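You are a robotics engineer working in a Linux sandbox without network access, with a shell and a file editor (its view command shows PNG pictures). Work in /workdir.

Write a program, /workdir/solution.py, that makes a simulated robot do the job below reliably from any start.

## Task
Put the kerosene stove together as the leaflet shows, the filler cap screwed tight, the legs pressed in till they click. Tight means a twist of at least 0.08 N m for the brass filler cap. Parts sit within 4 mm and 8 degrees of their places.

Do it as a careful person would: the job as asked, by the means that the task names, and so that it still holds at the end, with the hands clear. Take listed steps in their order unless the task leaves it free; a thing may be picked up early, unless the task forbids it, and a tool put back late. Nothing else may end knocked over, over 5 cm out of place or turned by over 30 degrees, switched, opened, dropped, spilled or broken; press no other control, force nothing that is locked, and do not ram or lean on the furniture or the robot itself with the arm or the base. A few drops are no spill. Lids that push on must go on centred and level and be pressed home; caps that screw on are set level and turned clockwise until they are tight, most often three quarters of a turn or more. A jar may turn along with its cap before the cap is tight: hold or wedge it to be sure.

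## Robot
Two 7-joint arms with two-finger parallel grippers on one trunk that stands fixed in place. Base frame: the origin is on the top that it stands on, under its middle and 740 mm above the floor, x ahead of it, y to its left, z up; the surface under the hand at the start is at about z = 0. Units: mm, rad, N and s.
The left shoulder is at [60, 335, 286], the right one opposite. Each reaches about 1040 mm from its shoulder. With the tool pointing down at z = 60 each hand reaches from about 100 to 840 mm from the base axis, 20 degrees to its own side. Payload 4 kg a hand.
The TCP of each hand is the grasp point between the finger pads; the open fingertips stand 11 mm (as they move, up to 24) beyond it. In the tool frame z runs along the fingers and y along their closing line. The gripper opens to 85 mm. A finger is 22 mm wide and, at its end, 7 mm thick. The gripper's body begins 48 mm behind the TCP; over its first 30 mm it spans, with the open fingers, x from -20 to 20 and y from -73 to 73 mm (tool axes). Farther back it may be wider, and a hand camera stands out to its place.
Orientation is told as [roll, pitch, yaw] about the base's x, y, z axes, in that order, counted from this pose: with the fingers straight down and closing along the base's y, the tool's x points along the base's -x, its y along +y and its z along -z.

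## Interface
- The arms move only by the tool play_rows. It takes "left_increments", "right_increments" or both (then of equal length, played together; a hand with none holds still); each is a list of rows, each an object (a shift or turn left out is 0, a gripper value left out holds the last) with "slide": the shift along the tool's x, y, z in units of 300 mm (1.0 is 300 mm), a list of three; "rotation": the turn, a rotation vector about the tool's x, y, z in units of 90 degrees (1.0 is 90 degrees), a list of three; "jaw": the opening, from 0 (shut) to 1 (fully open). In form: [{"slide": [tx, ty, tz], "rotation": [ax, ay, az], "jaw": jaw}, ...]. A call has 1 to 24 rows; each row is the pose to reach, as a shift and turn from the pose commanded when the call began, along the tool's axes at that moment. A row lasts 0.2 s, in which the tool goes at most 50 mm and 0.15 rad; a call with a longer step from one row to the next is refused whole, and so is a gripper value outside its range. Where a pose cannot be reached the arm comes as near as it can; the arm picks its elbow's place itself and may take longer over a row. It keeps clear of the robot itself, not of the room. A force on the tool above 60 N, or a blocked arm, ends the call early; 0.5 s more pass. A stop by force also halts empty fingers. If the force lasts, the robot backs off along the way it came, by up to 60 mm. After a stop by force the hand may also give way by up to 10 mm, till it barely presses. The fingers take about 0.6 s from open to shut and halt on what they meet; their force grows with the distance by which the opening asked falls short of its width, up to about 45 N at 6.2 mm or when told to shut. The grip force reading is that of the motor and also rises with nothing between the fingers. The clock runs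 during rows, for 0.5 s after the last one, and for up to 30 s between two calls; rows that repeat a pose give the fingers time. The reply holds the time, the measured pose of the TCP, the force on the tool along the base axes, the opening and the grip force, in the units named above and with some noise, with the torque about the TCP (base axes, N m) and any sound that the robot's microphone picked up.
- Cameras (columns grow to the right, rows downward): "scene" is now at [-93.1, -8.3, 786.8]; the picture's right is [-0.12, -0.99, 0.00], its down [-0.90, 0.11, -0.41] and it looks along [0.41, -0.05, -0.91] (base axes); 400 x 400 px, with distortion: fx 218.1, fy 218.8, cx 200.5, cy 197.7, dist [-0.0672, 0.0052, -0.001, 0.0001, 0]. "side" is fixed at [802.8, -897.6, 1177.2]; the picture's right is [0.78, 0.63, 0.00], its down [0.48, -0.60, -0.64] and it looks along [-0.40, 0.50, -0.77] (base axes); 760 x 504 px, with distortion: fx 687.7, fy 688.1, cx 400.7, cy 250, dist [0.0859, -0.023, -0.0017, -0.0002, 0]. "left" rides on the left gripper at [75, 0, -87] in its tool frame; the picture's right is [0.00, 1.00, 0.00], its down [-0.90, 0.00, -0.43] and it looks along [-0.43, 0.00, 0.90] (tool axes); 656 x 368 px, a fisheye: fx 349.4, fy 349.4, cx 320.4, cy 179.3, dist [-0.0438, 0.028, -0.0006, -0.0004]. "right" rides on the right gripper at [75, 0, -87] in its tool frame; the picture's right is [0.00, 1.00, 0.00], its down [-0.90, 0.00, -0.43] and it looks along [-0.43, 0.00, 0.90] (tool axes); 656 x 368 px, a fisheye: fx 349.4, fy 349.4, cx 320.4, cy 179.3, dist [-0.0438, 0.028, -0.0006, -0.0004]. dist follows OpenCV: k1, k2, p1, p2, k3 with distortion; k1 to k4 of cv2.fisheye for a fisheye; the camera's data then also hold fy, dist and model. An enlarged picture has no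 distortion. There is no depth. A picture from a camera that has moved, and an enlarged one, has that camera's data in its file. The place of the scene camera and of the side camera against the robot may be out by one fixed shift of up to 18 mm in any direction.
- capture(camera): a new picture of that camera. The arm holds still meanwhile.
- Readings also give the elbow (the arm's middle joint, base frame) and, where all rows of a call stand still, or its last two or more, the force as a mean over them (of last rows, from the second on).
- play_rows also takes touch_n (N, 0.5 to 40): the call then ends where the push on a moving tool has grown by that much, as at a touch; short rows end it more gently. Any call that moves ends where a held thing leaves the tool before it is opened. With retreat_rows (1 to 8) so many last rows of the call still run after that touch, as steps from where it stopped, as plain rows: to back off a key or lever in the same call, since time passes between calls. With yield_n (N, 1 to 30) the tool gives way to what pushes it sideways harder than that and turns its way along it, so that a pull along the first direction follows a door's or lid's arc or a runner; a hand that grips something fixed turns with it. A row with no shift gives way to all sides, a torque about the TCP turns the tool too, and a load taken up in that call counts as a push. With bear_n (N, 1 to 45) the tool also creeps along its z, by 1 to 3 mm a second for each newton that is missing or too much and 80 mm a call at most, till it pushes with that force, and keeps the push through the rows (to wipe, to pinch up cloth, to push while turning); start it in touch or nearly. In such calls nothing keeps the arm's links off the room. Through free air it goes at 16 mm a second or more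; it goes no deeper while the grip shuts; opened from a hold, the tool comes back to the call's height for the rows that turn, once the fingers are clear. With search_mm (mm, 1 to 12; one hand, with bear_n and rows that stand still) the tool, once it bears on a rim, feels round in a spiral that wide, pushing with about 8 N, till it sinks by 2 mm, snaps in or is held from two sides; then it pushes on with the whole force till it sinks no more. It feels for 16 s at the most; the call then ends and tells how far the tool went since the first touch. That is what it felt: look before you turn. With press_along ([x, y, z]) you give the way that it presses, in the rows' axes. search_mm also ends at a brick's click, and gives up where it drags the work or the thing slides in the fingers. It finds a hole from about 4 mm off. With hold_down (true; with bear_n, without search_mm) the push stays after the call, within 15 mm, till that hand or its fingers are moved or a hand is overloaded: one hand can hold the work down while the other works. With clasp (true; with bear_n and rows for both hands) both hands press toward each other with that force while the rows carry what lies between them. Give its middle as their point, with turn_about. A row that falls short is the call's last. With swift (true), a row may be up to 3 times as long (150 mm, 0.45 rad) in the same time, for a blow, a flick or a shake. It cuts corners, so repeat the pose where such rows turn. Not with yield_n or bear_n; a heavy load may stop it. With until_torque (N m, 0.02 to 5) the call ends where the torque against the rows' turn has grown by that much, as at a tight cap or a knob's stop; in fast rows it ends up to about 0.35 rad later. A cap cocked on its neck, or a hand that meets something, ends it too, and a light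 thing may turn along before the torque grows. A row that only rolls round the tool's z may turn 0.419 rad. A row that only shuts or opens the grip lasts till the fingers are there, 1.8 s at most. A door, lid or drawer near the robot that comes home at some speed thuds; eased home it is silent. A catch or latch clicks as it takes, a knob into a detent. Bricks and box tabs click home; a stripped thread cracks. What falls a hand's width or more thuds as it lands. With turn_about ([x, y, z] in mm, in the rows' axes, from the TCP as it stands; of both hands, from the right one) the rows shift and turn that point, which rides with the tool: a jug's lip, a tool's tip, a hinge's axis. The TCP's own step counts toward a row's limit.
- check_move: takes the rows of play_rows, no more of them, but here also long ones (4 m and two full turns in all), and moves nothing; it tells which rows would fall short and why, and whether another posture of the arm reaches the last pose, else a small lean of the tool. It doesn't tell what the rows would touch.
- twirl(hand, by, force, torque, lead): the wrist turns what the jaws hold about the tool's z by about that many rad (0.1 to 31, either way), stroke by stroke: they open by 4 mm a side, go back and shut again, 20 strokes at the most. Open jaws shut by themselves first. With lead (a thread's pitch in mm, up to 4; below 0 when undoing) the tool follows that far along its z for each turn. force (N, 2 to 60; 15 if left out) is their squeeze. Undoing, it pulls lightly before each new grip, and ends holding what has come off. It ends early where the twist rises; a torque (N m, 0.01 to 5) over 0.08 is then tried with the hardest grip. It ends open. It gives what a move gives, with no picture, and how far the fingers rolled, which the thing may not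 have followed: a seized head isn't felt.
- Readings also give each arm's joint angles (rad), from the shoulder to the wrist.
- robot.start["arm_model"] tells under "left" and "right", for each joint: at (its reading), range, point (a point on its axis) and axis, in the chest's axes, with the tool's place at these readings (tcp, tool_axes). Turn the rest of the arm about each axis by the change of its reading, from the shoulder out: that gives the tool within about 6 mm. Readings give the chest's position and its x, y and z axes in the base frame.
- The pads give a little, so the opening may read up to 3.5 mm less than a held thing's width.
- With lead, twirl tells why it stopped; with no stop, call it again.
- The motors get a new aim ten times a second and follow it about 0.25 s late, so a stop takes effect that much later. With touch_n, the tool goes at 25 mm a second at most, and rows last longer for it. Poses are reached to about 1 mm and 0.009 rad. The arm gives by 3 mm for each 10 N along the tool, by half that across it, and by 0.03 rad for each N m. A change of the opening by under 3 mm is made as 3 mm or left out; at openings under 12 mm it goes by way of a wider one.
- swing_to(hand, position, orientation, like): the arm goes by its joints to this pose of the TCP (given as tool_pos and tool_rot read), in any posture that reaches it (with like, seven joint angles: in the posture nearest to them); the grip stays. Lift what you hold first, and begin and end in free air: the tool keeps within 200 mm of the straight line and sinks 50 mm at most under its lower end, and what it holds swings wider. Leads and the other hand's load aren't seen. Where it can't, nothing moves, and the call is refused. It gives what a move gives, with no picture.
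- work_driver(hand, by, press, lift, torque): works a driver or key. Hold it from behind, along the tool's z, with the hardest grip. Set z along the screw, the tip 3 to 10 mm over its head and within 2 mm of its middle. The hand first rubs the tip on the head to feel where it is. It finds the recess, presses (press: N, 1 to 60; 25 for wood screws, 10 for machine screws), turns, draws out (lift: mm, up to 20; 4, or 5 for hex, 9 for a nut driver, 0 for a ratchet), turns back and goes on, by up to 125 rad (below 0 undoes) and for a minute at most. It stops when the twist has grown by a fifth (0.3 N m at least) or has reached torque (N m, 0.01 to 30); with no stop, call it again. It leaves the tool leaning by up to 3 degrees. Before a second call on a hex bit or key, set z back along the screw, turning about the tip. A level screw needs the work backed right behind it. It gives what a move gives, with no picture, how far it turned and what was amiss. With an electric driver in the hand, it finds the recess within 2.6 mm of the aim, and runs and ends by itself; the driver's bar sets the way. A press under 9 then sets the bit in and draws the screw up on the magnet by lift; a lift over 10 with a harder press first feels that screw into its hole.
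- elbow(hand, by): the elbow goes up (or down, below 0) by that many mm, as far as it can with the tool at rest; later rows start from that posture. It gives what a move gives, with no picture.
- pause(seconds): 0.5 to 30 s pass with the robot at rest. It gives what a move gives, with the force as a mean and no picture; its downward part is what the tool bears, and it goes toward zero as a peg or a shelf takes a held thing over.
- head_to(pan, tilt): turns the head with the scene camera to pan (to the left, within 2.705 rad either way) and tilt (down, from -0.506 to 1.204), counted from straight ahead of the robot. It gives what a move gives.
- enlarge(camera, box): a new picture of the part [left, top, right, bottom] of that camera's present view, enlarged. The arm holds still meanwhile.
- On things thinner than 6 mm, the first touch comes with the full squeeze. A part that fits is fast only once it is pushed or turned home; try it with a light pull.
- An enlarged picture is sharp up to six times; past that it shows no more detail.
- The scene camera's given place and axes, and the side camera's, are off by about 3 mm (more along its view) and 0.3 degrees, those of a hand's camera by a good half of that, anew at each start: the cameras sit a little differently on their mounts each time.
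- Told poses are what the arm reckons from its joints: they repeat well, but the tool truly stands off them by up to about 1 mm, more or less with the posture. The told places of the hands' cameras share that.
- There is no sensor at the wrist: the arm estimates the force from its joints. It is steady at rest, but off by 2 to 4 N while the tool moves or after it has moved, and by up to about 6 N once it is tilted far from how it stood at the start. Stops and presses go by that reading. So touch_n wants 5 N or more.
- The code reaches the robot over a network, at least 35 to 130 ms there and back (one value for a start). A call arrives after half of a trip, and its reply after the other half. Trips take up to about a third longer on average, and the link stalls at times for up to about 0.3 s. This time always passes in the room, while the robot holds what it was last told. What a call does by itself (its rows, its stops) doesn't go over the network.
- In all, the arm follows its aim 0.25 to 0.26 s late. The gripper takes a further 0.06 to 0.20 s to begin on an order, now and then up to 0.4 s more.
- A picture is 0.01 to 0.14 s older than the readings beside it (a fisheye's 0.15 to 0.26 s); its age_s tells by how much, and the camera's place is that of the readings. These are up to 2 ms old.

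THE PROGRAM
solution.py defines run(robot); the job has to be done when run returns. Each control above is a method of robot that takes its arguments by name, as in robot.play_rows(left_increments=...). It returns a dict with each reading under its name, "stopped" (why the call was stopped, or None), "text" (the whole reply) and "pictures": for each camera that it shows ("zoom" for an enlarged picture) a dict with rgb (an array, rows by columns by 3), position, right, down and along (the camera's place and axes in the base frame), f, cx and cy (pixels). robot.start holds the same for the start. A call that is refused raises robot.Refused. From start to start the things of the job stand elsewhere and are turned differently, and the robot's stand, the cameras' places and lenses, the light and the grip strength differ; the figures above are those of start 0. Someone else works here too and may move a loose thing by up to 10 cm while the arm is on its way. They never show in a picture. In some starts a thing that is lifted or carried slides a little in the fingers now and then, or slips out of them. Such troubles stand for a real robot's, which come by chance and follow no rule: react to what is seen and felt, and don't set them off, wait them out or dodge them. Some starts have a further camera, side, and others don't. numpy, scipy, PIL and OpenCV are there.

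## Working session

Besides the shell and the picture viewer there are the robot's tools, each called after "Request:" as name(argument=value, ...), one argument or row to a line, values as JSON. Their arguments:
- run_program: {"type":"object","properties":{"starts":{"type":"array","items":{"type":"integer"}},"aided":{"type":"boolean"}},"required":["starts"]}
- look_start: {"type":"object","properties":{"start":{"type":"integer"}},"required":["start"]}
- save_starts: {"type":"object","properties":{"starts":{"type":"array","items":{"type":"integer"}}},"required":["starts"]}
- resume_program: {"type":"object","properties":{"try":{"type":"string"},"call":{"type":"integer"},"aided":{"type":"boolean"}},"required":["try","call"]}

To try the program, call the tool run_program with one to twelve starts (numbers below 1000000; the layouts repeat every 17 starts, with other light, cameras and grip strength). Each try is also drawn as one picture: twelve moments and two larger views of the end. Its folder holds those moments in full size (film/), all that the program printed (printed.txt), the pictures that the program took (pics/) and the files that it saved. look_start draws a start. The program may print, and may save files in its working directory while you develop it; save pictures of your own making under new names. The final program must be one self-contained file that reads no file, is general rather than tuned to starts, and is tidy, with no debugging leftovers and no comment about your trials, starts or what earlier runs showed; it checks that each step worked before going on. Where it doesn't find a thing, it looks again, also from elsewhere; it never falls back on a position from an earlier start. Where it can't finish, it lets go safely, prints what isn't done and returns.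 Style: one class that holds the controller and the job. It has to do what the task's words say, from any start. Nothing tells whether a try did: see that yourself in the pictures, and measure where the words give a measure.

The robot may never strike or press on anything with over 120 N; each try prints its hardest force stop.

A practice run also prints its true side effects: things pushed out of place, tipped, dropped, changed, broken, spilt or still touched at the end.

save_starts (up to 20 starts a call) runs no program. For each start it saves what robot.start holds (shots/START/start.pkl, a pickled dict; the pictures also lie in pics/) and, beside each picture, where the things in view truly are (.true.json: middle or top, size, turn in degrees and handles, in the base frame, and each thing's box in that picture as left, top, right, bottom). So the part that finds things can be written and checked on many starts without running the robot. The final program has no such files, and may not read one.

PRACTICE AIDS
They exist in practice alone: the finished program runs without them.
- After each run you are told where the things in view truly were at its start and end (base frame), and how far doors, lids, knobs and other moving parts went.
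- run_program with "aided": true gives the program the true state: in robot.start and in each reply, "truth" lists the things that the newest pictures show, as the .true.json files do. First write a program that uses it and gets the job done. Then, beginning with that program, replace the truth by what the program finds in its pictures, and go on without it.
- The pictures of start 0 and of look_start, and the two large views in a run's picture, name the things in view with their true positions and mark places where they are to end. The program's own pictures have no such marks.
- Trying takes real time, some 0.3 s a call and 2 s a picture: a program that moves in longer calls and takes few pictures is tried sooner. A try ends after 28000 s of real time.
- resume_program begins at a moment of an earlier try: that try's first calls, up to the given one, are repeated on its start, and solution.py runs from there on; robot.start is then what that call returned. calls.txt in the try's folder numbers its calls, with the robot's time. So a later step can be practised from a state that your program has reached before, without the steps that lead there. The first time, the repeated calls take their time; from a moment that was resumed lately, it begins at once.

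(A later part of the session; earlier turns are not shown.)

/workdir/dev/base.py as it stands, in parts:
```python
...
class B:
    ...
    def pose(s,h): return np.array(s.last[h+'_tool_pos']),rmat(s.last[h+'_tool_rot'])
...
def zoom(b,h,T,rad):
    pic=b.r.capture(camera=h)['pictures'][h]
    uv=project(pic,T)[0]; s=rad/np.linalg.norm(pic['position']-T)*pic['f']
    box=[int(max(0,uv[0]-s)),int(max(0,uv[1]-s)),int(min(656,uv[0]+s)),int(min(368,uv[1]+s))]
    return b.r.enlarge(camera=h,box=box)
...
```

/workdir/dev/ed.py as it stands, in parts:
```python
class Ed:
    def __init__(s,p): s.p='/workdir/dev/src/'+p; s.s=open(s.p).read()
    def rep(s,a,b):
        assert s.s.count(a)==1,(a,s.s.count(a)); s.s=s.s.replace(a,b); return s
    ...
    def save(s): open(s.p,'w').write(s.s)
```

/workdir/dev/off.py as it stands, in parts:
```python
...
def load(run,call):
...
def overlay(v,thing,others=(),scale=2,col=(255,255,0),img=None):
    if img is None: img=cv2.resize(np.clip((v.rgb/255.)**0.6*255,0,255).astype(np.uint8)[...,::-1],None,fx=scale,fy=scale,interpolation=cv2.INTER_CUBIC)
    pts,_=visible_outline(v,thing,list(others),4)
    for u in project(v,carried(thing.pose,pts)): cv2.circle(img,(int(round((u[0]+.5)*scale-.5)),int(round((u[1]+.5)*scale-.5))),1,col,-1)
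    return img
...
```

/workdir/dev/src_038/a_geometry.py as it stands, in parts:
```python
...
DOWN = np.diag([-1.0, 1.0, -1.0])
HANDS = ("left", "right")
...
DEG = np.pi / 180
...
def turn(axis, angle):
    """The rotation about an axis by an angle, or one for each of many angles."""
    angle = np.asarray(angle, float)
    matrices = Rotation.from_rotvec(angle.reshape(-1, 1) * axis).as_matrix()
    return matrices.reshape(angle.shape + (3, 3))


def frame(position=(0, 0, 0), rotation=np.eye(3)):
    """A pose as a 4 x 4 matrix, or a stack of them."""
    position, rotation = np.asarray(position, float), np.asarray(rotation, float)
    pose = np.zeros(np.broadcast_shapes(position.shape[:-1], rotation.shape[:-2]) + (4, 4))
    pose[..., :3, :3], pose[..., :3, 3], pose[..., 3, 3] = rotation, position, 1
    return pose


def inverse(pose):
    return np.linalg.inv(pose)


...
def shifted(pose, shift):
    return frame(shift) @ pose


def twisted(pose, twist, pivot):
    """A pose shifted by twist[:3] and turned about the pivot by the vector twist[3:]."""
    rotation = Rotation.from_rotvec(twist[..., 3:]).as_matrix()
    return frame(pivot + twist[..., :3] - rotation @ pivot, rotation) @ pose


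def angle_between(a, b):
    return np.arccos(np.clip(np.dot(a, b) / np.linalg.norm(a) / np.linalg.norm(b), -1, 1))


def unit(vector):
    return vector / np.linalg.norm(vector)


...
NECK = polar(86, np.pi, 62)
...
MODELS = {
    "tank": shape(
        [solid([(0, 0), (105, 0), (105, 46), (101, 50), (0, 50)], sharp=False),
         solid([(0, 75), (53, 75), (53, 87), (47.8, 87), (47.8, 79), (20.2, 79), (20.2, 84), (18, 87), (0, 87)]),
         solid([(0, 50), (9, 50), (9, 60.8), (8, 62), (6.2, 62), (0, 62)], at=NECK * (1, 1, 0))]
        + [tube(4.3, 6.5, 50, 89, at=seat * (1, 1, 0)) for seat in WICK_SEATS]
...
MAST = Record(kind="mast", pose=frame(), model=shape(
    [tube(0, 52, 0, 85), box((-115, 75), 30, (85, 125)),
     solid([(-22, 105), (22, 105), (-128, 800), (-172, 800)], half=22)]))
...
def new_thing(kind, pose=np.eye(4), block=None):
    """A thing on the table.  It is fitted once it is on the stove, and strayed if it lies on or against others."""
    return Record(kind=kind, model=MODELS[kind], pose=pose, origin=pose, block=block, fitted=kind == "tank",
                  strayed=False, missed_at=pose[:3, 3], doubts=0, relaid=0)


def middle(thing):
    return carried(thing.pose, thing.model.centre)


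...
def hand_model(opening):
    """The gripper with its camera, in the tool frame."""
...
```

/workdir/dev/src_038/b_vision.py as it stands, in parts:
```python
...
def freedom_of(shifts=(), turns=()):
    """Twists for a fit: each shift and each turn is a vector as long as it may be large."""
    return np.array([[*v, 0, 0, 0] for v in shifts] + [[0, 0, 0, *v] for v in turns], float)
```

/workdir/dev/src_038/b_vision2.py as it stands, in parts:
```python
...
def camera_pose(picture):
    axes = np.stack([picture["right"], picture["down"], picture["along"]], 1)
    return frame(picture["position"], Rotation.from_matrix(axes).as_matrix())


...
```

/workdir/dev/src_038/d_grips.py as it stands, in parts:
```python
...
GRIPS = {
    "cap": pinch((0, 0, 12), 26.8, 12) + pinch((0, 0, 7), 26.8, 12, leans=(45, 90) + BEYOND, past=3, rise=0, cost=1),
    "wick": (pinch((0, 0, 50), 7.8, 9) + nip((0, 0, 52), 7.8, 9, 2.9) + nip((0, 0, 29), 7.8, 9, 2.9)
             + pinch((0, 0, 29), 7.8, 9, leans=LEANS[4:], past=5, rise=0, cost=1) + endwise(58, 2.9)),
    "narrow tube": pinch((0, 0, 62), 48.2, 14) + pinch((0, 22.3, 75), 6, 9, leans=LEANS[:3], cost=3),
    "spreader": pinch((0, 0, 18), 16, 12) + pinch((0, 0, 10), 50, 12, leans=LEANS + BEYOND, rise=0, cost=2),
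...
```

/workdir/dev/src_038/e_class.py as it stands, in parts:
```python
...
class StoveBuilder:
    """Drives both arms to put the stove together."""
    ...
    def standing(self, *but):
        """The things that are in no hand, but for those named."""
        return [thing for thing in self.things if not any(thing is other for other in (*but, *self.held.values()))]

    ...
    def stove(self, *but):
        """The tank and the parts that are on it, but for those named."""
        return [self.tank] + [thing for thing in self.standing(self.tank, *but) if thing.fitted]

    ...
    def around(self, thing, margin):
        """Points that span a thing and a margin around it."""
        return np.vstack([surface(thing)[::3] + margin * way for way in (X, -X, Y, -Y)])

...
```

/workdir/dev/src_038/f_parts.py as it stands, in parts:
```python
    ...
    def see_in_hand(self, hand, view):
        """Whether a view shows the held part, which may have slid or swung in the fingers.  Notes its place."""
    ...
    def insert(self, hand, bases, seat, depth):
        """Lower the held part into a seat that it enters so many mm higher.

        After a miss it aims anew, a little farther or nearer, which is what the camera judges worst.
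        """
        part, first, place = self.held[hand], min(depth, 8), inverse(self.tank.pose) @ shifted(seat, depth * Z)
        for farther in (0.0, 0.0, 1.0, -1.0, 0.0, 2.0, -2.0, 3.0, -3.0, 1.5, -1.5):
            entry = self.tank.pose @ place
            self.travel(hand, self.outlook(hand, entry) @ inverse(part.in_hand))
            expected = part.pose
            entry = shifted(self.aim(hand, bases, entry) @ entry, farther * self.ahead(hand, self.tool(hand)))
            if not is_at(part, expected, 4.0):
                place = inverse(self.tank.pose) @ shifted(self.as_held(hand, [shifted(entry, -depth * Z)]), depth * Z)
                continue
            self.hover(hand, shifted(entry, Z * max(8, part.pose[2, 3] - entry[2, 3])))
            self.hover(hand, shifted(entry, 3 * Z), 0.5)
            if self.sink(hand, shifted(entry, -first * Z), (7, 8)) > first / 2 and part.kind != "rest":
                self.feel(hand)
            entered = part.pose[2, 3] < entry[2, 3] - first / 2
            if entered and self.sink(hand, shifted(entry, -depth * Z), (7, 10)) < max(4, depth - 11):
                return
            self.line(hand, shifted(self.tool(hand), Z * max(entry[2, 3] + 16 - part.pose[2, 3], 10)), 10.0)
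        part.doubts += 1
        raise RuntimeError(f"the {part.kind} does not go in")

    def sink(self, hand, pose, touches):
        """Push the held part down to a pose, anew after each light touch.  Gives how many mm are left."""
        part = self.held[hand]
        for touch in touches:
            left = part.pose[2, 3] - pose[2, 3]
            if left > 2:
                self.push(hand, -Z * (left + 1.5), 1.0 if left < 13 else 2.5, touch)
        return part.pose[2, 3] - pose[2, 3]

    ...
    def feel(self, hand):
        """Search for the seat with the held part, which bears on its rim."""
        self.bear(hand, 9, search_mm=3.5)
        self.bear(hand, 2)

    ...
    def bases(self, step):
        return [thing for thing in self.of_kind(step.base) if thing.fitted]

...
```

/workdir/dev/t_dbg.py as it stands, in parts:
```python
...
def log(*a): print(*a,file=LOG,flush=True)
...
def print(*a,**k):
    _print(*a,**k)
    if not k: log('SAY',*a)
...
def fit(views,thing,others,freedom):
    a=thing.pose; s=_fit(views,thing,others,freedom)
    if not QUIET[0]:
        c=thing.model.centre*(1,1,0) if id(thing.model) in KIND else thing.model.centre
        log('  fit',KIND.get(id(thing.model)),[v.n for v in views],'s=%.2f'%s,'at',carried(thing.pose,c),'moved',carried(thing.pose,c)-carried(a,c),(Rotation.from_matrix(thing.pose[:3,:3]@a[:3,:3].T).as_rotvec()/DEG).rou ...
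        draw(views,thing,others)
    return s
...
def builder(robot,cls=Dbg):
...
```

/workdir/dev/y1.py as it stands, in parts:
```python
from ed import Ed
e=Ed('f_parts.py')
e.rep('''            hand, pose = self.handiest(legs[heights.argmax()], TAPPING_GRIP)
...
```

```bash
cd /workdir/dev; cat > /tmp/e2.py <<'EOF'
import sys; sys.path.insert(0,'/workdir/dev')
from ed import Ed
Ed('f_parts.py').rep('''        part, first, place = self.held[hand], min(depth, 8), inverse(self.tank.pose) @ shifted(seat, depth * Z)
''','''        part, place = self.held[hand], inverse(self.tank.pose) @ shifted(seat, depth * Z)
        on_ring = bases[0].kind == "ring"
        first = 3.5 if on_ring else min(depth, 8)
''').rep('''(7, 8)) > first / 2 and part.kind != "rest":
                self.feel(hand)
            entered = part.pose[2, 3] < entry[2, 3] - first / 2
''','''(7, 8)) > first / 2 and not on_ring:
                self.feel(hand)
            entered = part.pose[2, 3] < entry[2, 3] - first / 2 and not (on_ring and self.tips(hand, *bases, entry))
''').rep('''    def sink(self, hand, pose, touches):
''','''    def tips(self, hand, ring, entry):
        """Whether the ring has tipped, as it does with no force to be felt under a pot rest that misses its pocket."""
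        view, outward = self.view(hand, self.around(ring, 0)), unit((entry[:3, 3] - middle(ring)) * (1, 1, 0))
        hinge, axis = ring.pose[:3, 3] + 40 * outward, np.cross(Z, outward)
        sights = [Record(model=ring.model, pose=twisted(ring.pose, np.append(0 * Z, angle * axis), hinge))
                  for angle in (0.0, 0.06, 0.12, 0.2)]
        freedom = freedom_of([2 * X, 2 * Y, 2 * Z], [0.035 * axis, 0.015 * outward, 0.015 * Z])
        best = max(sights, key=lambda seen: fit([view], seen, [*self.standing(ring), self.held[hand]], freedom))
        return angle_between(best.pose[:3, 2], entry[:3, 2]) > 2.5 * DEG

    def sink(self, hand, pose, touches):
''').save()
EOF
python3 /tmp/e2.py; awk 'length>120' src/*.py
cat > t_miss.py <<'EOF'

class Miss(Dbg):
    """The first goes at each pocket are off by these (aside, along) mm."""
    PLAN=[[(1.5,0),(0,2.8)],[(-1.3,0),(0,-2.8),(0.8,0)],[(2.5,0),(-0.8,0)]]
    def insert(self,hand,bases,seat,depth):
        self.offs=list(self.PLAN[vars(self).setdefault('k',0)%3]) if bases[0].kind=='ring' else []; self.k+=1
        super().insert(hand,bases,seat,depth)
    def aim(self,hand,bases,entry):
        change=super().aim(hand,bases,entry)
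        if self.offs:
            a,b=self.offs.pop(0); log('INJECT',a,b); return shifted(change,a*entry[:3,1]+b*entry[:3,0])
        return change
    def tips(self,hand,ring,entry):
        r=super().tips(hand,ring,entry)
        c=self.robot.capture(camera=hand); self.calls+=1
        log('TIPS',r,[(t['centre'],t['tilt']) for t in c.get('truth',[]) if 'ring' in t['name']]); return r
def run(robot):
    b=builder(robot,Miss)
    try: b.run()
    except Exception: log(traceback.format_exc())
    log('END cpu',time.process_time(),'clock',b.now['clock'])
EOF
grep -l "CHECKPOINT 514 step 14" ../runs/036*/log.txt; ./state.sh 036_start64 514; ./build.sh t_dbg.py t_state.py t_miss.py
```

```text
../runs/036_start64/log.txt
```

Request:
resume_program(
  try="036_start64",
  call=514,
  aided=true,
)

```text
start 64: the program ran to its end; ended at 1216 s after 142 calls; force stops 0; side effects: none; picture: runs/041_start64/film.png
truly, at the start (base frame, mm): stiff wick middle [133.0, 267.0, 33.0], turned -64.0 degrees; stiff wick middle [169.0, 285.0, 33.0], turned -64.0 degrees; stiff wick middle [151.0, 231.0, 33.0], turned -64.0 degrees; stiff wick middle [187.0, 249.0, 33.0], turned -64.0 degrees; stiff wick middle [168.0, 195.0, 33.0], turned -64.0 degrees; stiff wick middle [204.0, 213.0, 33.0], turned -64.0 degrees; narrow flame tube middle [499.0, 313.0, 40.0], turned -49.0 degrees; brass flame spreader middle [522.0, 219.0, 13.0], turned -72.0 degrees; wide flame tube middle [338.0, 381.0, 44.0], turned 57.0 degrees; stove top ring middle [412.0, -171.0, 8.0], turned -90.0 degrees; iron pot rest middle [115.0, -169.0, 15.0], turned 91.0 degrees; iron pot rest middle [406.0, -421.0, 15.0], turned 88.0 degrees; iron pot rest middle [152.0, -238.0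, 15.0], turned 169.0 degrees; brass filler cap middle [240.0, 301.0, 9.0], turned -55.0 degrees; stove leg middle [185.0, -42.0, 74.0], turned -91.0 degrees; stove leg middle [184.0, -87.0, 74.0], turned -91.0 degrees
truly, at the end (base frame, mm): stiff wick middle [357.0, 47.0, 79.0], turned -42.0 degrees; stiff wick middle [328.0, 30.0, 79.0], turned 15.0 degrees; stiff wick middle [298.0, 47.0, 79.0], turned -90.0 degrees; stiff wick middle [298.0, 81.0, 79.0], turned -75.0 degrees; stiff wick middle [328.0, 98.0, 79.0], turned -91.0 degrees; stiff wick middle [357.0, 81.0, 79.0], turned -90.0 degrees; narrow flame tube middle [327.0, 63.0, 119.0], turned -93.0 degrees; brass flame spreader middle [327.0, 62.0, 165.0], turned -103.0 degrees; wide flame tube middle [328.0, 63.0, 123.0], turned 27.0 degrees; stove top ring middle [327.0, 64.0, 184.0], turned -91.0 degrees; iron pot rest middle [359.0, 116.0, 197.0], turned 59.0 degrees; iron pot rest middle [357.0, 10.0, 197.0], turned -61.0 degrees; iron pot rest middle [267.0, 64.0, 197.0], turned 179.0 degrees; brass filler cap middle [241.0, 64.0, 59.0], turned -71.0 degrees; stove leg middle [402.0, 63.0, 120.0], turned 30.0 degrees; stove leg middle [290.0, 129.0, 120.0], turned 74.0 degrees
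The stove is together.
```

```bash
cd /workdir; grep -n "INJECT\|TIPS\|CHECKP\|SAY\|RELEASED" runs/041_start64/log.txt | cut -c1-200; sed -n 18,62p runs/041_start64/log.txt | cut -c1-190
```

```text
2:CHECKPOINT 514 step 14 rest try 2 clock 996.2
21:INJECT 1.5 0
31:TIPS False [([327.0, 64.0, 184.0], 0)]
36:RELEASED rest [364.9  125.25 182.65] [-0.03  0.22 59.3 ]
43:CHECKPOINT 543 step 15 rest try 1 clock 1041.3
62:INJECT -1.3 0
75:INJECT 0 -2.8
90:INJECT 0.8 0
115:TIPS False [([327.0, 64.0, 184.0], 0)]
119:RELEASED rest [257.36  64.16 181.6 ] [  0.27  -0.67 179.02]
126:CHECKPOINT 603 step 16 rest try 1 clock 1119.0
145:INJECT 2.5 0
157:INJECT -0.8 0
180:TIPS False [([327.0, 64.0, 184.0], 0)]
184:RELEASED rest [363.58   1.88 181.44] [  0.39   0.2  -60.9 ]
209:SAY The stove is together.
  view 95 left zoom 1.8
  fit rest [95] s=0.58 at [371.5  133.94 214.79] moved [ 0.62  0.67 -0.92] [-0.19  0.28 -0.  ]
  fit ring [95] s=0.58 at [328.5   63.37 176.33] moved [-1.3  -1.38  0.51] [-0.59  0.72  0.03]
INJECT 1.5 0
  #530 1026.5 play_ l [360.4, 121.4, 253.6] [-0.003, -0.002, 1.031] F [0.7, 0.0, -0.5] w 8.9 {'touch_n': 14}  
  #531 1028.0 play_ l [361.3, 120.9, 232.9] [-0.004, -0.002, 1.033] F [-0.5, 1.4, 1.0] w 8.9 {'touch_n': 14}  
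  #532 1030.3 play_ l [361.8, 121.0, 224.6] [-0.003, -0.004, 1.031] F [-1.5, 3.2, 0.7] w 8.9 {'touch_n': 7}  
  #533 1031.4 pause l [361.8, 121.1, 224.5] [-0.004, -0.002, 1.033] F [-1.7, 2.7, 0.5] w 8.9   
  view 96 left zoom 1.0
  fit ring [96] s=0.60 at [328.27  63.5  175.98] moved [-0.33  0.05  0.16] [-0.21  0.22  0.03]
  fit ring [96] s=0.60 at [328.27  63.61 176.02] moved [-0.36  0.1  -2.2 ] [ 2.59 -1.45 -0.06]
  fit ring [96] s=0.33 at [329.67  63.77 178.58] moved [ 0.93  0.07 -2.03] [ 3.28 -1.72  0.91]
  fit ring [96] s=0.22 at [328.41  64.33 183.  ] moved [-0.58  0.19 -0.77] [-0.79  0.58  0.25]
TIPS False [([327.0, 64.0, 184.0], 0)]
  #536 1035.2 play_ l [362.0, 121.1, 222.7] [-0.004, -0.002, 1.033] F [-1.3, 2.4, 3.7] w 8.9 {'touch_n': 7}  stopped in row 6 (left hand): the force on the tool changed by as much as was ask
  #537 1036.6 play_ l [362.1, 121.3, 221.6] [-0.005, 0.0, 1.033] F [-0.5, 3.3, 10.2] w 8.9 {'touch_n': 10}  
  #538 1038.8 play_ l [362.0, 121.3, 222.2] [-0.004, -0.002, 1.033] F [0.3, -0.1, 1.4] w 19.2   
  #539 1040.2 play_ l [361.0, 121.1, 251.5] [-0.004, -0.002, 1.033] F [-0.3, 0.8, 0.4] w 19.2   
RELEASED rest [364.9  125.25 182.65] [-0.03  0.22 59.3 ]
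  view 97 left zoom 1.1
  fit ring [97] s=0.60 at [328.24  63.5  176.04] moved [-0.36  0.05  0.22] [-0.58  0.21 -0.09]
  view 98 left zoom 2.0
  fit None [98] s=0.47 at [328.23  62.77  96.16] moved [-0.72 -0.64  0.84] [ 0.   -0.    0.08]
  fit rest [98] s=0.71 at [359.15 116.3  180.89] moved [-0.34  1.21 -1.09] [0.01 2.25 0.01]
TRUTH [('iron pot rest', [358.0, 116.0, 197.0], 59.0, 0)] mine [359.71 116.27 196.98]
CHECKPOINT 543 step 15 rest try 1 clock 1041.3
PLAN rest [ 153.94 -239.41   15.  ] 1 ('left', 6.6, 8, 122, 'tilts', 15, 15) 1.0s
  #544 1045.4 play_ l [361.0, 121.0, 251.1] [-0.004, -0.002, 1.033] F [-0.1, 1.0, 0.4] w 19.2   
  #545 1053.5 swing l [178.5, -243.8, 204.1] [0.004, -0.258, 2.946] F [0.7, 1.5, 1.3] w 19.2  [1.257, 0.836, 0.026, 0.941, -0.244, 1.497, -1.009] 
  #546 1054.5 play_ l [179.9, -244.5, 144.8] [-0.002, -0.262, 2.955] F [-0.1, 2.0, 1.3] w 19.2   
  view 99 left zoom 3.0
  fit rest [99] s=0.66 at [ 153.11 -238.9    -0.02] moved [-0.83  0.51 -0.02] [0.   0.   0.09]
  #549 1057.1 play_ l [157.2, -240.2, 68.4] [0.0, -0.26, 2.955] F [-0.2, 0.2, 0.7] w 19.2   
  view 100 left zoom 2.0
  fit rest [99, 100] s=0.66 at [ 152.71 -238.71   -0.84] moved [-0.4   0.19 -0.83] [0.   0.   0.04]
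  #552 1061.0 play_ l [149.0, -238.2, 37.4] [0.0, -0.26, 2.955] F [-0.1, 1.6, 2.2] w 19.2 {'touch_n': 9}  
  #553 1062.2 play_ l [149.3, -238.1, 37.2] [-0.002, -0.26, 2.955] F [0.0, 1.8, 2.3] w 8.9   
  #554 1064.6 play_ l [149.7, -237.9, 82.4] [0.0, -0.26, 2.955] F [0.6, -0.4, -0.6] w 8.9 {'touch_n': 20}  
  #555 1066.2 play_ l [149.8, -237.4, 202.7] [-0.002, -0.26, 2.955] F [0.4, 2.2, 0.8] w 8.9   
  #556 1069.0 swing l [255.4, 64.6, 243.8] [-0.002, -0.258, 3.126] F [0.6, -0.5, -1.7] w 8.9  [0.801, 0.257, 0.04, 1.812, -0.19, 1.274, -0.67] 
  #557 1070.1 pause l [255.4, 64.2, 243.5] [-0.004, -0.26, 3.124] F [0.4, -0.3, -1.7] w 8.9   
  view 101 left zoom 1.8
  fit rest [101] s=0.51 at [258.73  64.08 205.47] moved [-0.14 -0.2   0.01] [-0.22  0.56  0.  ]
  fit ring [101] s=0.58 at [328.23  63.42 175.93] moved [-0.37 -0.03  0.11] [-0.17 -0.19  0.03]
INJECT -1.3 0
```

```bash
cd /workdir; sed -n 62,122p runs/041_start64/log.txt | cut -c1-150; sed -n 145,184p runs/041_start64/log.txt | cut -c1-150
```

```text
INJECT -1.3 0
  #559 1071.8 play_ l [263.9, 65.7, 244.3] [-0.003, -0.246, 3.133] F [0.3, 0.8, 0.1] w 8.9 {'touch_n': 14}  
  #560 1072.8 play_ l [263.8, 66.0, 230.7] [-0.005, -0.246, 3.133] F [-0.1, 0.8, 0.9] w 8.9 {'touch_n': 14}  
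  #561 1073.6 play_ l [263.8, 66.1, 232.1] [-0.003, -0.244, 3.133] F [-0.2, 1.5, 1.3] w 8.9 {'touch_n': 14}  
  #562 1075.8 play_ l [264.3, 65.4, 228.6] [-0.005, -0.246, 3.133] F [0.4, 1.4, 3.9] w 8.9 {'touch_n': 7}  stopped in row 8 (left hand): the force on 
  #563 1077.6 play_ l [264.2, 65.5, 228.6] [-0.005, -0.246, 3.133] F [0.5, 1.0, 3.3] w 8.9 {'touch_n': 8}  stopped in row 6 (left hand): the force on 
  #564 1078.6 play_ l [264.5, 66.1, 243.8] [-0.003, -0.244, 3.133] F [-1.3, 1.4, 0.3] w 8.9   
  #565 1079.6 swing l [254.6, 64.9, 243.8] [-0.005, -0.246, 3.126] F [-0.9, 1.6, -1.1] w 8.9  [0.805, 0.248, 0.033, 1.819, -0.182, 1.264, -0.684] 
  #566 1080.6 pause l [254.8, 64.8, 243.8] [-0.005, -0.246, 3.126] F [-0.6, 1.4, -1.1] w 8.9   
  view 102 left zoom 1.8
  fit rest [102] s=0.55 at [258.34  65.25 205.73] moved [-0.47  0.34 -0.08] [0.24 0.48 0.  ]
  fit rest [102] s=0.57 at [258.33  65.03 205.74] moved [-0.33  0.31 -0.08] [ 0.09 -0.07 -0.  ]
  fit ring [102] s=0.58 at [328.12  63.61 176.26] moved [-0.09  0.16  0.44] [-0.04 -0.3  -0.13]
INJECT 0 -2.8
  #568 1082.5 play_ l [266.6, 64.2, 243.7] [-0.005, -0.246, 3.126] F [-0.4, 1.3, -0.7] w 8.9 {'touch_n': 14}  
  #569 1083.6 play_ l [266.7, 64.5, 231.9] [-0.005, -0.248, 3.126] F [-0.2, 0.7, -0.8] w 8.9 {'touch_n': 14}  
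  #570 1084.4 play_ l [267.6, 63.2, 232.0] [-0.005, -0.248, 3.126] F [0.0, -0.1, -1.2] w 8.9 {'touch_n': 14}  
  #571 1085.2 play_ l [267.2, 64.8, 231.8] [-0.005, -0.246, 3.126] F [-0.6, 1.0, -1.6] w 8.9 {'touch_n': 14}  
  #572 1085.9 play_ l [267.1, 63.5, 231.8] [-0.005, -0.246, 3.126] F [-0.4, 0.9, -1.2] w 8.9 {'touch_n': 14}  
  #573 1088.1 play_ l [267.4, 63.4, 228.7] [-0.002, -0.25, 3.126] F [-0.7, 2.0, 2.8] w 8.9 {'touch_n': 7}  stopped in row 8 (left hand): the force on 
  #574 1089.8 play_ l [267.3, 63.3, 228.7] [-0.007, -0.251, 3.126] F [-0.7, 1.0, 3.5] w 8.9 {'touch_n': 8}  stopped in row 5 (left hand): the force on
  #575 1090.7 play_ l [267.4, 63.9, 244.5] [-0.007, -0.249, 3.126] F [-0.6, -1.0, -0.8] w 8.9   
  #576 1091.7 swing l [254.2, 64.5, 243.6] [0.004, -0.251, 3.124] F [-0.7, 1.3, -0.3] w 8.9  [0.792, 0.248, 0.026, 1.82, -0.188, 1.262, -0.675] 
  #577 1092.8 pause l [254.4, 64.6, 243.3] [0.002, -0.251, 3.124] F [-0.5, 1.1, -0.3] w 8.9   
  view 103 left zoom 1.8
  fit rest [103] s=0.53 at [257.98  64.55 205.35] moved [-0.23  0.09  0.06] [ 0.01  0.49 -0.  ]
  fit rest [103] s=0.54 at [258.02  64.72 205.38] moved [ 0.27 -0.08  0.17] [ 0.05 -0.02 -0.  ]
  fit ring [103] s=0.57 at [327.94  63.57 175.97] moved [-0.14 -0.04  0.15] [-0.05 -0.14  0.03]
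INJECT 0.8 0
  #579 1094.4 play_ l [263.6, 63.8, 244.0] [0.002, -0.251, 3.124] F [0.5, 0.9, -0.9] w 8.9 {'touch_n': 14}  
  #580 1095.4 play_ l [262.7, 63.7, 231.5] [0.002, -0.251, 3.124] F [-0.3, 0.7, 0.4] w 8.9 {'touch_n': 14}  
  #581 1097.3 play_ l [262.9, 63.6, 228.5] [0.002, -0.253, 3.124] F [0.3, 0.8, 0.7] w 8.9 {'touch_n': 7}  stopped in row 7 (left hand): the force on t
  #582 1099.1 play_ l [263.0, 63.6, 228.5] [0.002, -0.251, 3.124] F [0.3, 0.0, 1.0] w 8.9 {'touch_n': 8}  stopped in row 5 (left hand): the force on t
  #583 1100.0 play_ l [263.6, 63.8, 244.4] [0.002, -0.251, 3.124] F [-0.8, 0.0, 0.1] w 8.9   
  #584 1101.0 swing l [253.4, 64.7, 243.3] [-0.003, -0.252, 3.126] F [0.2, 2.0, 1.1] w 8.9  [0.794, 0.25, 0.019, 1.819, -0.182, 1.265, -0.684] 
  #585 1102.1 pause l [254.2, 64.7, 243.2] [-0.007, -0.251, 3.126] F [0.0, 2.3, 1.3] w 8.9   
  view 104 left zoom 1.8
  fit rest [104] s=0.59 at [257.73  64.95 205.27] moved [-0.28  0.06  0.08] [0.27 0.57 0.  ]
  fit rest [104] s=0.58 at [257.85  64.86 205.37] moved [ 0.06 -0.12  0.13] [0.1  0.07 0.  ]
  fit ring [104] s=0.57 at [328.04  63.62 176.01] moved [0.13 0.04 0.19] [-0.04 -0.19  0.03]
  #587 1103.9 play_ l [265.7, 64.2, 243.7] [-0.007, -0.251, 3.126] F [-1.8, 1.9, 0.4] w 8.9 {'touch_n': 14}  
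  #588 1105.0 play_ l [264.0, 64.5, 231.5] [-0.007, -0.251, 3.126] F [-0.4, 1.1, 1.5] w 8.9 {'touch_n': 14}  
  #589 1105.7 play_ l [266.1, 64.0, 230.9] [-0.007, -0.251, 3.126] F [0.3, 0.9, 1.2] w 8.9 {'touch_n': 14}  
  #590 1106.5 play_ l [266.0, 64.1, 232.0] [-0.007, -0.251, 3.126] F [0.0, 0.7, 1.2] w 8.9 {'touch_n': 14}  
  #591 1107.3 play_ l [264.7, 63.9, 231.9] [-0.007, -0.251, 3.126] F [0.8, 0.3, 0.5] w 8.9 {'touch_n': 14}  
  #592 1109.6 play_ l [265.4, 63.9, 228.3] [-0.007, -0.251, 3.126] F [0.1, -0.1, 0.9] w 8.9 {'touch_n': 7}  stopped in row 9 (left hand): the force on
  #593 1111.2 play_ l [264.4, 63.8, 223.4] [-0.007, -0.251, 3.126] F [1.8, 1.2, 0.3] w 8.9 {'touch_n': 8}  
  #594 1112.2 pause l [264.4, 63.8, 223.5] [-0.007, -0.251, 3.126] F [1.8, 1.4, 0.3] w 8.9   
  view 105 left zoom 0.8
  fit ring [105] s=0.60 at [328.24  63.41 175.92] moved [ 0.22 -0.22  0.09] [-0.14  0.11  0.09]
  fit ring [105] s=0.48 at [327.03  62.79 175.99] moved [-0.92 -0.83 -2.23] [ 0.49  2.49 -0.85]
  fit ring [105] s=0.30 at [327.03  63.7  178.33] moved [-0.7   0.07 -2.28] [-0.12  2.65  0.31]
  fit ring [105] s=0.23 at [327.81  63.36 183.68] moved [ 0.59 -0.28 -0.09] [-0.59  2.7  -0.03]
TIPS False [([327.0, 64.0, 184.0], 0)]
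  #597 1115.4 play_ l [264.4, 63.8, 219.5] [-0.005, -0.253, 3.126] F [-0.4, 1.2, 3.9] w 8.9 {'touch_n': 7}  
  #598 1116.6 play_ l [264.1, 63.8, 218.4] [-0.005, -0.253, 3.126] F [0.0, 1.3, 0.9] w 19.2   
  #599 1118.0 play_ l [264.2, 64.6, 253.7] [-0.003, -0.25, 3.126] F [1.0, -0.6, 0.9] w 19.2   
RELEASED rest [257.36  64.16 181.6 ] [  0.27  -0.67 179.02]
  view 106 left zoom 1.0
  fit ring [106] s=0.62 at [328.57  63.4  175.93] moved [ 0.55 -0.23  0.11] [ 0.07  0.29 -0.05]
  view 107 left zoom 2.0
INJECT 2.5 0
  #619 1151.7 play_ r [361.7, 7.5, 253.9] [0.004, -0.002, -1.065] F [-0.5, 0.1, 0.8] w 8.9 {'touch_n': 14}  
  #620 1153.1 play_ r [361.8, 7.1, 233.1] [0.002, -0.002, -1.065] F [-0.3, -0.1, 0.9] w 8.9 {'touch_n': 14}  
  #621 1155.6 play_ r [362.1, 7.6, 229.1] [0.002, -0.002, -1.065] F [-1.6, 0.0, 2.5] w 8.9 {'touch_n': 7}  stopped in row 9 (right hand): the force on
  #622 1157.5 play_ r [362.2, 7.7, 229.1] [0.002, 0.0, -1.065] F [-1.4, 0.3, 2.7] w 8.9 {'touch_n': 8}  stopped in row 5 (right hand): the force on th
  #623 1158.5 play_ r [362.1, 6.6, 245.9] [0.004, 0.0, -1.065] F [-1.4, -1.6, 0.6] w 8.9   
  #624 1159.5 swing r [369.5, -11.5, 255.5] [-0.005, 0.002, -1.063] F [-0.5, 0.0, 0.9] w 8.9  [0.756, 0.372, -0.054, 1.567, 0.017, 1.208, 1.265] 
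  #625 1160.7 pause r [369.4, -11.3, 255.4] [-0.005, 0.002, -1.063] F [-0.6, 0.2, 0.9] w 8.9   
  view 111 right zoom 1.8
  fit rest [111] s=0.66 at [367.62  -5.98 216.31] moved [ 1.98 -1.04 -1.07] [ 0.69  0.14 -0.  ]
  fit rest [111] s=0.62 at [367.54  -6.   216.02] moved [0.18 0.45 0.36] [ 1.    0.88 -0.  ]
  fit ring [111] s=0.65 at [328.92  63.93 175.78] moved [ 0.13  0.18 -0.04] [ 0.43 -0.04  0.06]
INJECT -0.8 0
  #627 1162.8 play_ r [359.9, 6.0, 255.8] [-0.005, 0.002, -1.063] F [-0.6, -0.5, 1.8] w 8.9 {'touch_n': 14}  
  #628 1164.4 play_ r [359.0, 5.1, 231.9] [-0.007, 0.002, -1.063] F [0.4, 0.4, 1.1] w 8.9 {'touch_n': 14}  
  #629 1165.1 play_ r [359.1, 5.2, 232.4] [-0.005, 0.002, -1.063] F [0.5, 0.5, 1.3] w 8.9 {'touch_n': 14}  
  #630 1167.5 play_ r [359.1, 6.0, 228.9] [-0.005, 0.002, -1.063] F [-1.2, -0.6, 2.8] w 8.9 {'touch_n': 7}  stopped in row 8 (right hand): the force o
  #631 1169.3 play_ r [359.2, 6.0, 228.9] [-0.005, 0.002, -1.063] F [-0.6, 0.1, 3.0] w 8.9 {'touch_n': 8}  stopped in row 5 (right hand): the force on
  #632 1170.3 play_ r [359.6, 5.7, 245.4] [-0.005, 0.0, -1.065] F [-0.5, 0.0, -0.9] w 8.9   
  #633 1171.3 swing r [369.6, -11.2, 255.1] [0.0, -0.01, -1.063] F [-2.1, 0.5, 1.2] w 8.9  [0.757, 0.374, -0.066, 1.567, 0.037, 1.204, 1.246] 
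  #634 1172.4 pause r [369.6, -11.2, 254.8] [0.0, -0.01, -1.063] F [-2.2, 0.5, 1.2] w 8.9   
  view 112 right zoom 1.8
  fit rest [112] s=0.68 at [367.47  -5.59 216.18] moved [ 1.23 -0.44 -0.51] [0.66 0.37 0.  ]
  fit rest [112] s=0.62 at [367.26  -5.37 216.16] moved [-0.97  0.83  0.51] [0.88 0.78 0.  ]
  fit ring [112] s=0.62 at [328.71  64.09 175.74] moved [-0.2   0.22 -0.08] [0.33 0.   0.03]
  #636 1174.5 play_ r [360.8, 5.1, 255.4] [0.0, -0.01, -1.061] F [-0.6, -0.9, 0.8] w 8.9 {'touch_n': 14}  
  #637 1176.0 play_ r [360.0, 5.1, 231.4] [-0.002, -0.01, -1.063] F [-1.1, -0.6, 1.9] w 8.9 {'touch_n': 14}  
  #638 1176.8 play_ r [361.2, 5.0, 231.5] [0.0, -0.01, -1.063] F [-1.7, -0.8, 2.0] w 8.9 {'touch_n': 14}  
  #639 1179.0 play_ r [361.0, 5.3, 224.5] [0.0, -0.007, -1.061] F [-2.3, 1.5, 1.9] w 8.9 {'touch_n': 7}  
  #640 1180.1 pause r [361.0, 5.3, 224.4] [0.0, -0.007, -1.063] F [-2.4, 1.6, 1.9] w 8.9   
  view 113 right zoom 1.0
  fit ring [113] s=0.69 at [328.93  63.65 175.53] moved [ 0.22 -0.4  -0.29] [-0.03  0.02 -0.12]
  fit ring [113] s=0.69 at [329.04  63.6  175.54] moved [ 0.29 -0.39 -2.68] [-2.95 -1.49 -0.21]
  fit ring [113] s=0.30 at [330.41  63.19 178.04] moved [ 1.56 -0.6  -2.57] [-1.25 -0.09 -0.52]
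  fit ring [113] s=0.24 at [329.32  64.5  181.79] moved [ 0.22  1.15 -1.98] [ 0.3   0.73 -0.54]
TIPS False [([327.0, 64.0, 184.0], 0)]
  #643 1183.8 play_ r [360.6, 5.3, 220.1] [0.002, -0.007, -1.063] F [-2.8, 1.7, 3.2] w 8.9 {'touch_n': 7}  
  #644 1185.0 play_ r [361.3, 4.8, 218.6] [-0.002, -0.014, -1.063] F [-1.8, 0.0, 2.7] w 19.2   
  #645 1186.4 play_ r [360.9, 4.8, 255.0] [0.0, -0.014, -1.063] F [-1.9, -1.0, 2.4] w 19.2   
RELEASED rest [363.58   1.88 181.44] [  0.39   0.2  -60.9 ]
```

Request:
save_starts(
  starts=[100],
)

```text
shots/100: start.pkl, pics/000_scene.true.json, pics/000_right.true.json, pics/000_left.true.json, pics/000_side.true.json
```

```bash
cd /workdir/dev; sed -n 350,427p src/a_geometry.py
```

```text
    [tube(0, 52, 0, 85), box((-115, 75), 30, (85, 125)),
     solid([(-22, 105), (22, 105), (-128, 800), (-172, 800)], half=22)]))

HAND_BODY = [box((-42, 42), 21, (-100, -48), yaw=np.pi / 2), tube(0, 39, -200, -100),
             box((-56, -31), 18, (-120, -82)), box((37, 100), 15, (-125, -80)), box((30, 81), 46, (-168, -135))]

LINKS = [shape([tube(0, radius, -30, length + 40)])
         for radius, length in ((50, 286), (54, 421), (50, 314), (45, 150))]


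def new_thing(kind, pose=np.eye(4), block=None):
    """A thing on the table.  It is fitted once it is on the stove, and strayed if it lies on or against others."""
    return Record(kind=kind, model=MODELS[kind], pose=pose, origin=pose, block=block, fitted=kind == "tank",
                  strayed=False, missed_at=pose[:3, 3], doubts=0, relaid=0)


def middle(thing):
    return carried(thing.pose, thing.model.centre)


def surface(thing):
    return carried(thing.pose, thing.model.skin)


def crown(thing):
    """The point just over a thing's middle."""
    return np.append(middle(thing)[:2], surface(thing)[:, 2].max() + 3)


def group(members):
    """One thing that stands for several which keep their places against the first."""
    first = members[0]
    places = [inverse(first.pose) @ member.pose for member in members]
    colours = tuple({colour for member in members for colour in member.model.colours})
    model = joined([(m.model, place) for m, place in zip(members, places)], colours) if members[1:] else first.model
    return Record(kind=first.kind, model=model, pose=first.pose, members=members, places=places,
                  stances=[np.eye(4)], tried=[])


def stand(kind):
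    """A block with all its pins."""
    block = new_thing(kind + " block")
    return group([block] + [new_thing(kind, frame(hole), block) for hole in HOLES[kind]])


def upended(thing):
    """The pose of a thing with its ends swapped."""
    return thing.pose @ frame(2 * thing.model.centre, turn(X, np.pi))


def is_at(thing, seat, slack=3.0):
    """Whether a thing is within so many mm, and twice as many degrees, of a seat."""
    miss = middle(thing) - carried(seat, thing.model.centre)
    askew = angle_between(thing.pose[:3, 2], seat[:3, 2])
    if thing.model.fold:
        askew = Rotation.from_matrix((inverse(seat @ spins(thing.model)) @ thing.pose)[:, :3, :3]).magnitude().min()
    return max(np.linalg.norm(miss[:2]), abs(miss[2]), askew / DEG / 2) < slack


def finger_reach(opening):
    """How far the fingertips stand beyond the TCP at an opening."""
    return np.sqrt(57.0 ** 2 - ((opening - 11) / 2) ** 2) - 32.2


@lru_cache(16)
def hand_model(opening):
    """The gripper with its camera, in the tool frame."""
    tip, inner, solids = finger_reach(opening), opening / 2, list(HAND_BODY)
    for yaw in (np.pi / 2, -np.pi / 2):
        link = [(inner, tip - 38), (inner + 15, tip - 38), (inner + 32, tip - 46),
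                (68 + inner / 7, tip - 95), (38, -100), (inner / 3 + 5, -60)]
        solids += [box((inner, inner + 7), 11, (tip - 38, tip), yaw=yaw),
                   box((inner + 7, inner + 14), 8, (tip - 38, tip - 7), yaw=yaw),
                   solid(link, half=17, yaw=yaw)]
    model = shape(solids)
    fingers = np.vstack(skin(model, 3.0))
    model.skin = np.vstack([fingers[fingers[:, 2] > tip - 40], model.skin[model.skin[:, 2] <= tip - 40]])
    return model
```

```bash
cd /workdir/dev; cat > s100.py <<'EOF'
from off import *
import json
start=pickle.load(open('/workdir/shots/100/start.pkl','rb'))
class R: pass
rob=R(); rob.start=start
b=StoveBuilder(rob)
b.tank.pose=frame((292.5,28.5,0),turn(Z,-0.3*DEG)); b.things=[b.tank]
for step in b.steps[:14]:
    seat=b.seat(step)
    if step.kind=='cap': seat=b.tank.pose@frame(NECK-12*Z)
    step.part=new_thing(step.kind,seat); step.part.fitted=True; step.done=True; b.things.append(step.part)
for kind,x,y,yaw in (('leaflet',588,-239,-5),('leg block',173,-93,-53),('wick block',198,242,-124)):
    b.things.append(new_thing(kind,frame((x,y,0),turn(Z,yaw*DEG))))
def rest(c,yaw): 
    R_=turn(Z,yaw*DEG); return new_thing('rest',frame(np.array(c)-R_@MODELS['rest'].centre,R_))
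b.things+=[rest((175,-407,15),19),rest((334,-419,15),-72)]
b.calibrated=set(HANDS)
def pic(run,n,hand):
    f=glob.glob('/workdir/runs/%s*/pics/%03d_*.png'%(run,n))[0]; p=json.load(open(f[:-3]+'json')); rgb=cv2.imread(f)[...,::-1].copy()
    pose=camera_pose(p); tool=pose@inverse(b.mounts[hand])
    return Record(rgb=rgb,pose=pose,f=p['f'],centre=(p['cx']-.5,p['cy']-.5),robot=[MAST],cache={},fisheye=p['dist'] if p.get('model')=='fisheye' else None),tool
if __name__=='__main__':
    ims=[]
    for run,n in (('038_start100',613),('040_start100',624)):
        v,tool=pic(run,n,'right'); print(n,v.rgb.shape,v.f,tool[:3,3],Rotation.from_matrix(tool[:3,:3]@DOWN).as_euler('xyz'))
        v.robot=[Record(kind='hand',model=hand_model(9),pose=tool)]
        g=min(GRIPS['rest'],key=lambda g:np.abs((tool@inverse(g.tool))[:3,:3]-turn(Z,60*DEG)).sum()+g.cost)
        part=new_thing('rest',tool@inverse(g.tool)); print('nominal',middle(part))
        part.grip=g; part.in_hand=part.as_taken=inverse(g.tool); b.held['right']=part; b.tool=lambda h:tool
        import stove; f0=stove.fit
        def f1(vs,t,o,fr):
            s=f0(vs,t,o,fr); print('   s %.2f'%s,(inverse(tool)@t.pose)[:3,3]-inverse(g.tool)[:3,3],middle(t),Rotation.from_matrix((g.tool@inverse(tool)@t.pose)[:3,:3]).as_rotvec()/DEG); return s
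        stove.fit=f1
        print(b.see_in_hand('right',v)); stove.fit=f0
        im=overlay(v,part,[],scale=1); ims.append(cv2.resize(im,(760,760)))
    cv2.imwrite('/tmp/m100c.png',np.hstack(ims))
EOF
python3 s100.py
```

```text
613 (656, 656, 3) 908.0 [329.63  92.01 244.64] [ 0.   -0.26  1.04]
nominal [328.13  89.48 221.16]
   s 0.40 [-1.82 -1.44 -0.24] [330.19  90.36 221.93] [-0.42  0.38 -0.  ]
   s 0.46 [ 2.   -2.66 -3.86] [329.12  86.4  224.88] [-0.99  2.88 -0.01]
   s 0.36 [-5.05 -3.41 -1.24] [331.59  89.13 220.89] [ -1.17 -13.08   0.16]
   s 0.38 [ 2.92 -2.98 -3.76] [329.76  87.05 225.51] [-1.18  9.1  -0.16]
   s 0.33 [-9.55 -2.97  0.25] [332.91  91.58 218.02] [  0.61 -23.25  -0.11]
   s 0.27 [ 9.43 -2.26  3.06] [329.02  86.72 218.62] [-0.32 22.02 -0.07]
   s 0.26 [ 5.72 -1.15 10.12] [328.62  87.81 210.99] [0.41 6.36 0.01]
   s 0.35 [-5.56 -2.37 14.85] [332.83  92.55 204.22] [  0.79 -18.2   -0.11]
   s 0.27 [12.14 -2.46  3.91] [327.44  84.06 216.92] [-1.06 19.75 -0.15]
   s 0.28 [-5.44 -3.38 14.65] [332.92  92.32 204.37] [ -3.73 -18.13   0.86]
   s 0.33 [16.45 -2.56  7.04] [326.58  82.68 213.16] [-1.44 25.33 -0.35]
   s 0.41 [ 2.74 -2.29 26.27] [331.67  90.71 194.11] [ 0.63 -4.95  0.01]
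   s 0.34 [-8.75 -2.36 19.72] [334.92  96.24 200.19] [  0.62 -18.75  -0.07]
   s 0.40 [12.05 -4.86 26.95] [330.1   85.51 193.33] [-3.89  8.3  -0.46]
   s 0.29 [-14.28  -2.81  19.48] [336.72  99.58 199.45] [ -3.05 -27.53   0.72]
   s 0.43 [18.78 -2.44 13.18] [326.42  81.41 206.55] [ 0.5  23.72  0.12]
True
624 (656, 656, 3) 1174.7 [325.87  84.12 218.  ] [ 0.   -0.3   1.05]
nominal [324.81  82.36 194.44]
   s 0.65 [-3.14 -3.06  1.15] [329.17  83.67 194.22] [ 0.34 -0.13 -0.01]
True
```

View /tmp/m100c.png

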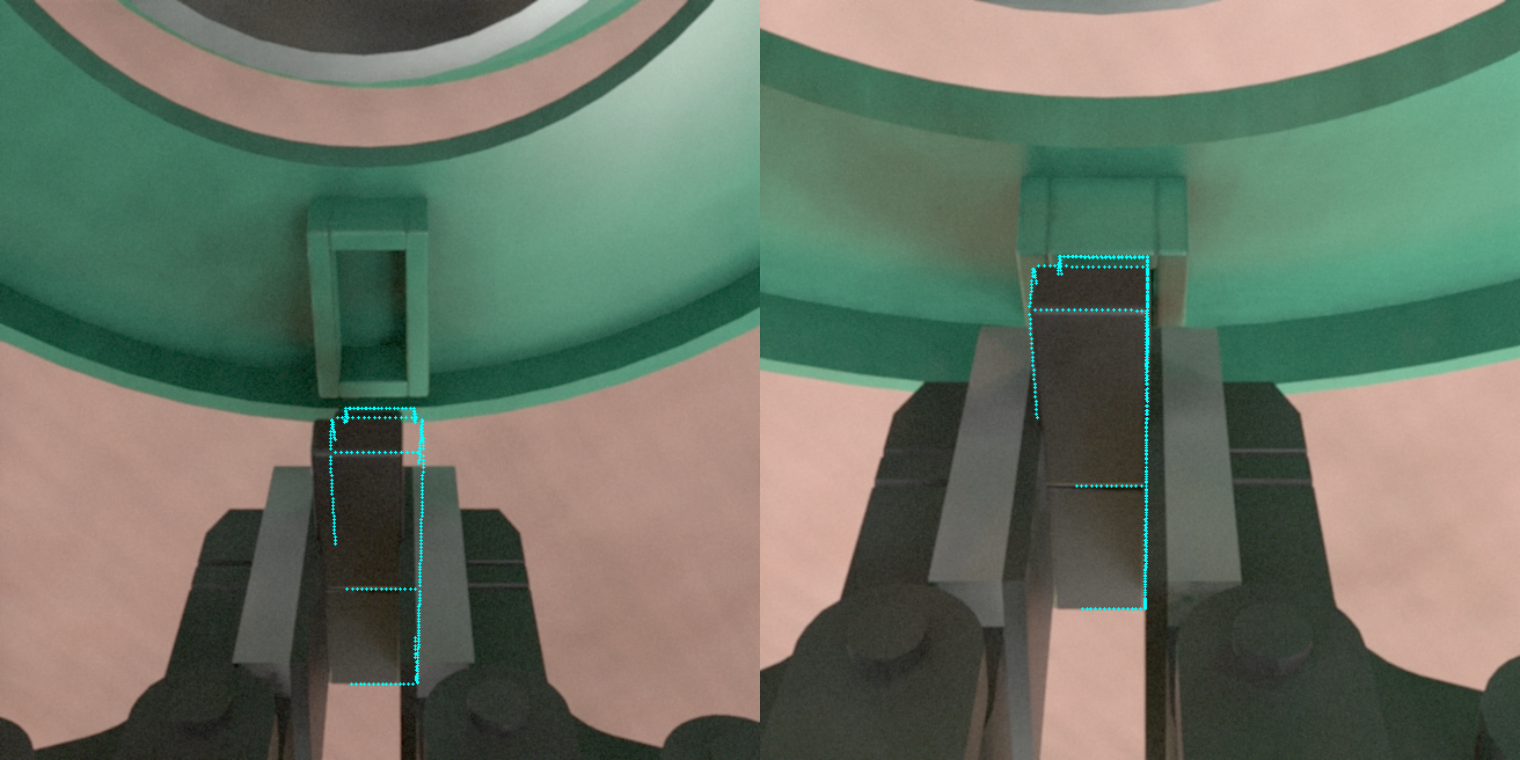

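```bash
cd /workdir/dev; cat > s100b.py <<'EOF'
from s100 import *
for f in sorted(glob.glob('/workdir/runs/038_start100/pics/*zoom.json'),key=lambda f:int(f.split('/')[-1].split('_')[0]))[:16]:
    p=json.load(open(f)); print(f.split('/')[-1],p['position'],p['along'],p['f'])
EOF
python3 s100b.py
```

```text
047_zoom.json [311.8, -13.5, 376.0] [-0.6148, -0.3572, -0.7031] 975.0
054_zoom.json [316.9, 43.2, 395.9] [0.0864, 0.0441, -0.9953] 678.2
059_zoom.json [308.4, 61.3, 375.8] [0.1332, -0.073, -0.9884] 924.1
063_zoom.json [422.9, 15.5, 348.9] [-0.523, 0.1853, -0.8319] 920.6
067_zoom.json [409.5, 139.8, 329.8] [-0.4486, -0.5252, -0.7232] 876.1
075_zoom.json [176.6, -68.6, 332.5] [0.5583, 0.3694, -0.7429] 877.7
079_zoom.json [257.1, 19.4, 375.1] [0.1014, -0.1359, -0.9855] 920.6
083_zoom.json [309.7, -93.3, 348.9] [-0.204, 0.508, -0.8368] 916.6
090_zoom.json [336.3, 162.4, 287.1] [-0.6192, 0.3571, -0.6994] 907.5
095_zoom.json [374.9, -175.3, 313.0] [0.0045, 0.0995, -0.9951] 619.0
100_zoom.json [462.4, 297.7, 358.4] [-0.0983, 0.0018, -0.9951] 966.6
104_zoom.json [315.5, 323.0, 345.8] [-0.0003, 0.0997, -0.995] 1390.4
107_zoom.json [269.9, 430.2, 281.6] [-0.0004, 0.0968, -0.9953] 1505.9
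111_zoom.json [303.7, 501.0, 267.8] [-0.0006, 0.0969, -0.9953] 1939.6
116_zoom.json [254.3, -535.2, 232.8] [-0.3536, 0.6153, -0.7045] 1626.1
119_zoom.json [466.3, -338.6, 232.8] [-0.6169, -0.3547, -0.7024] 1631.5
```

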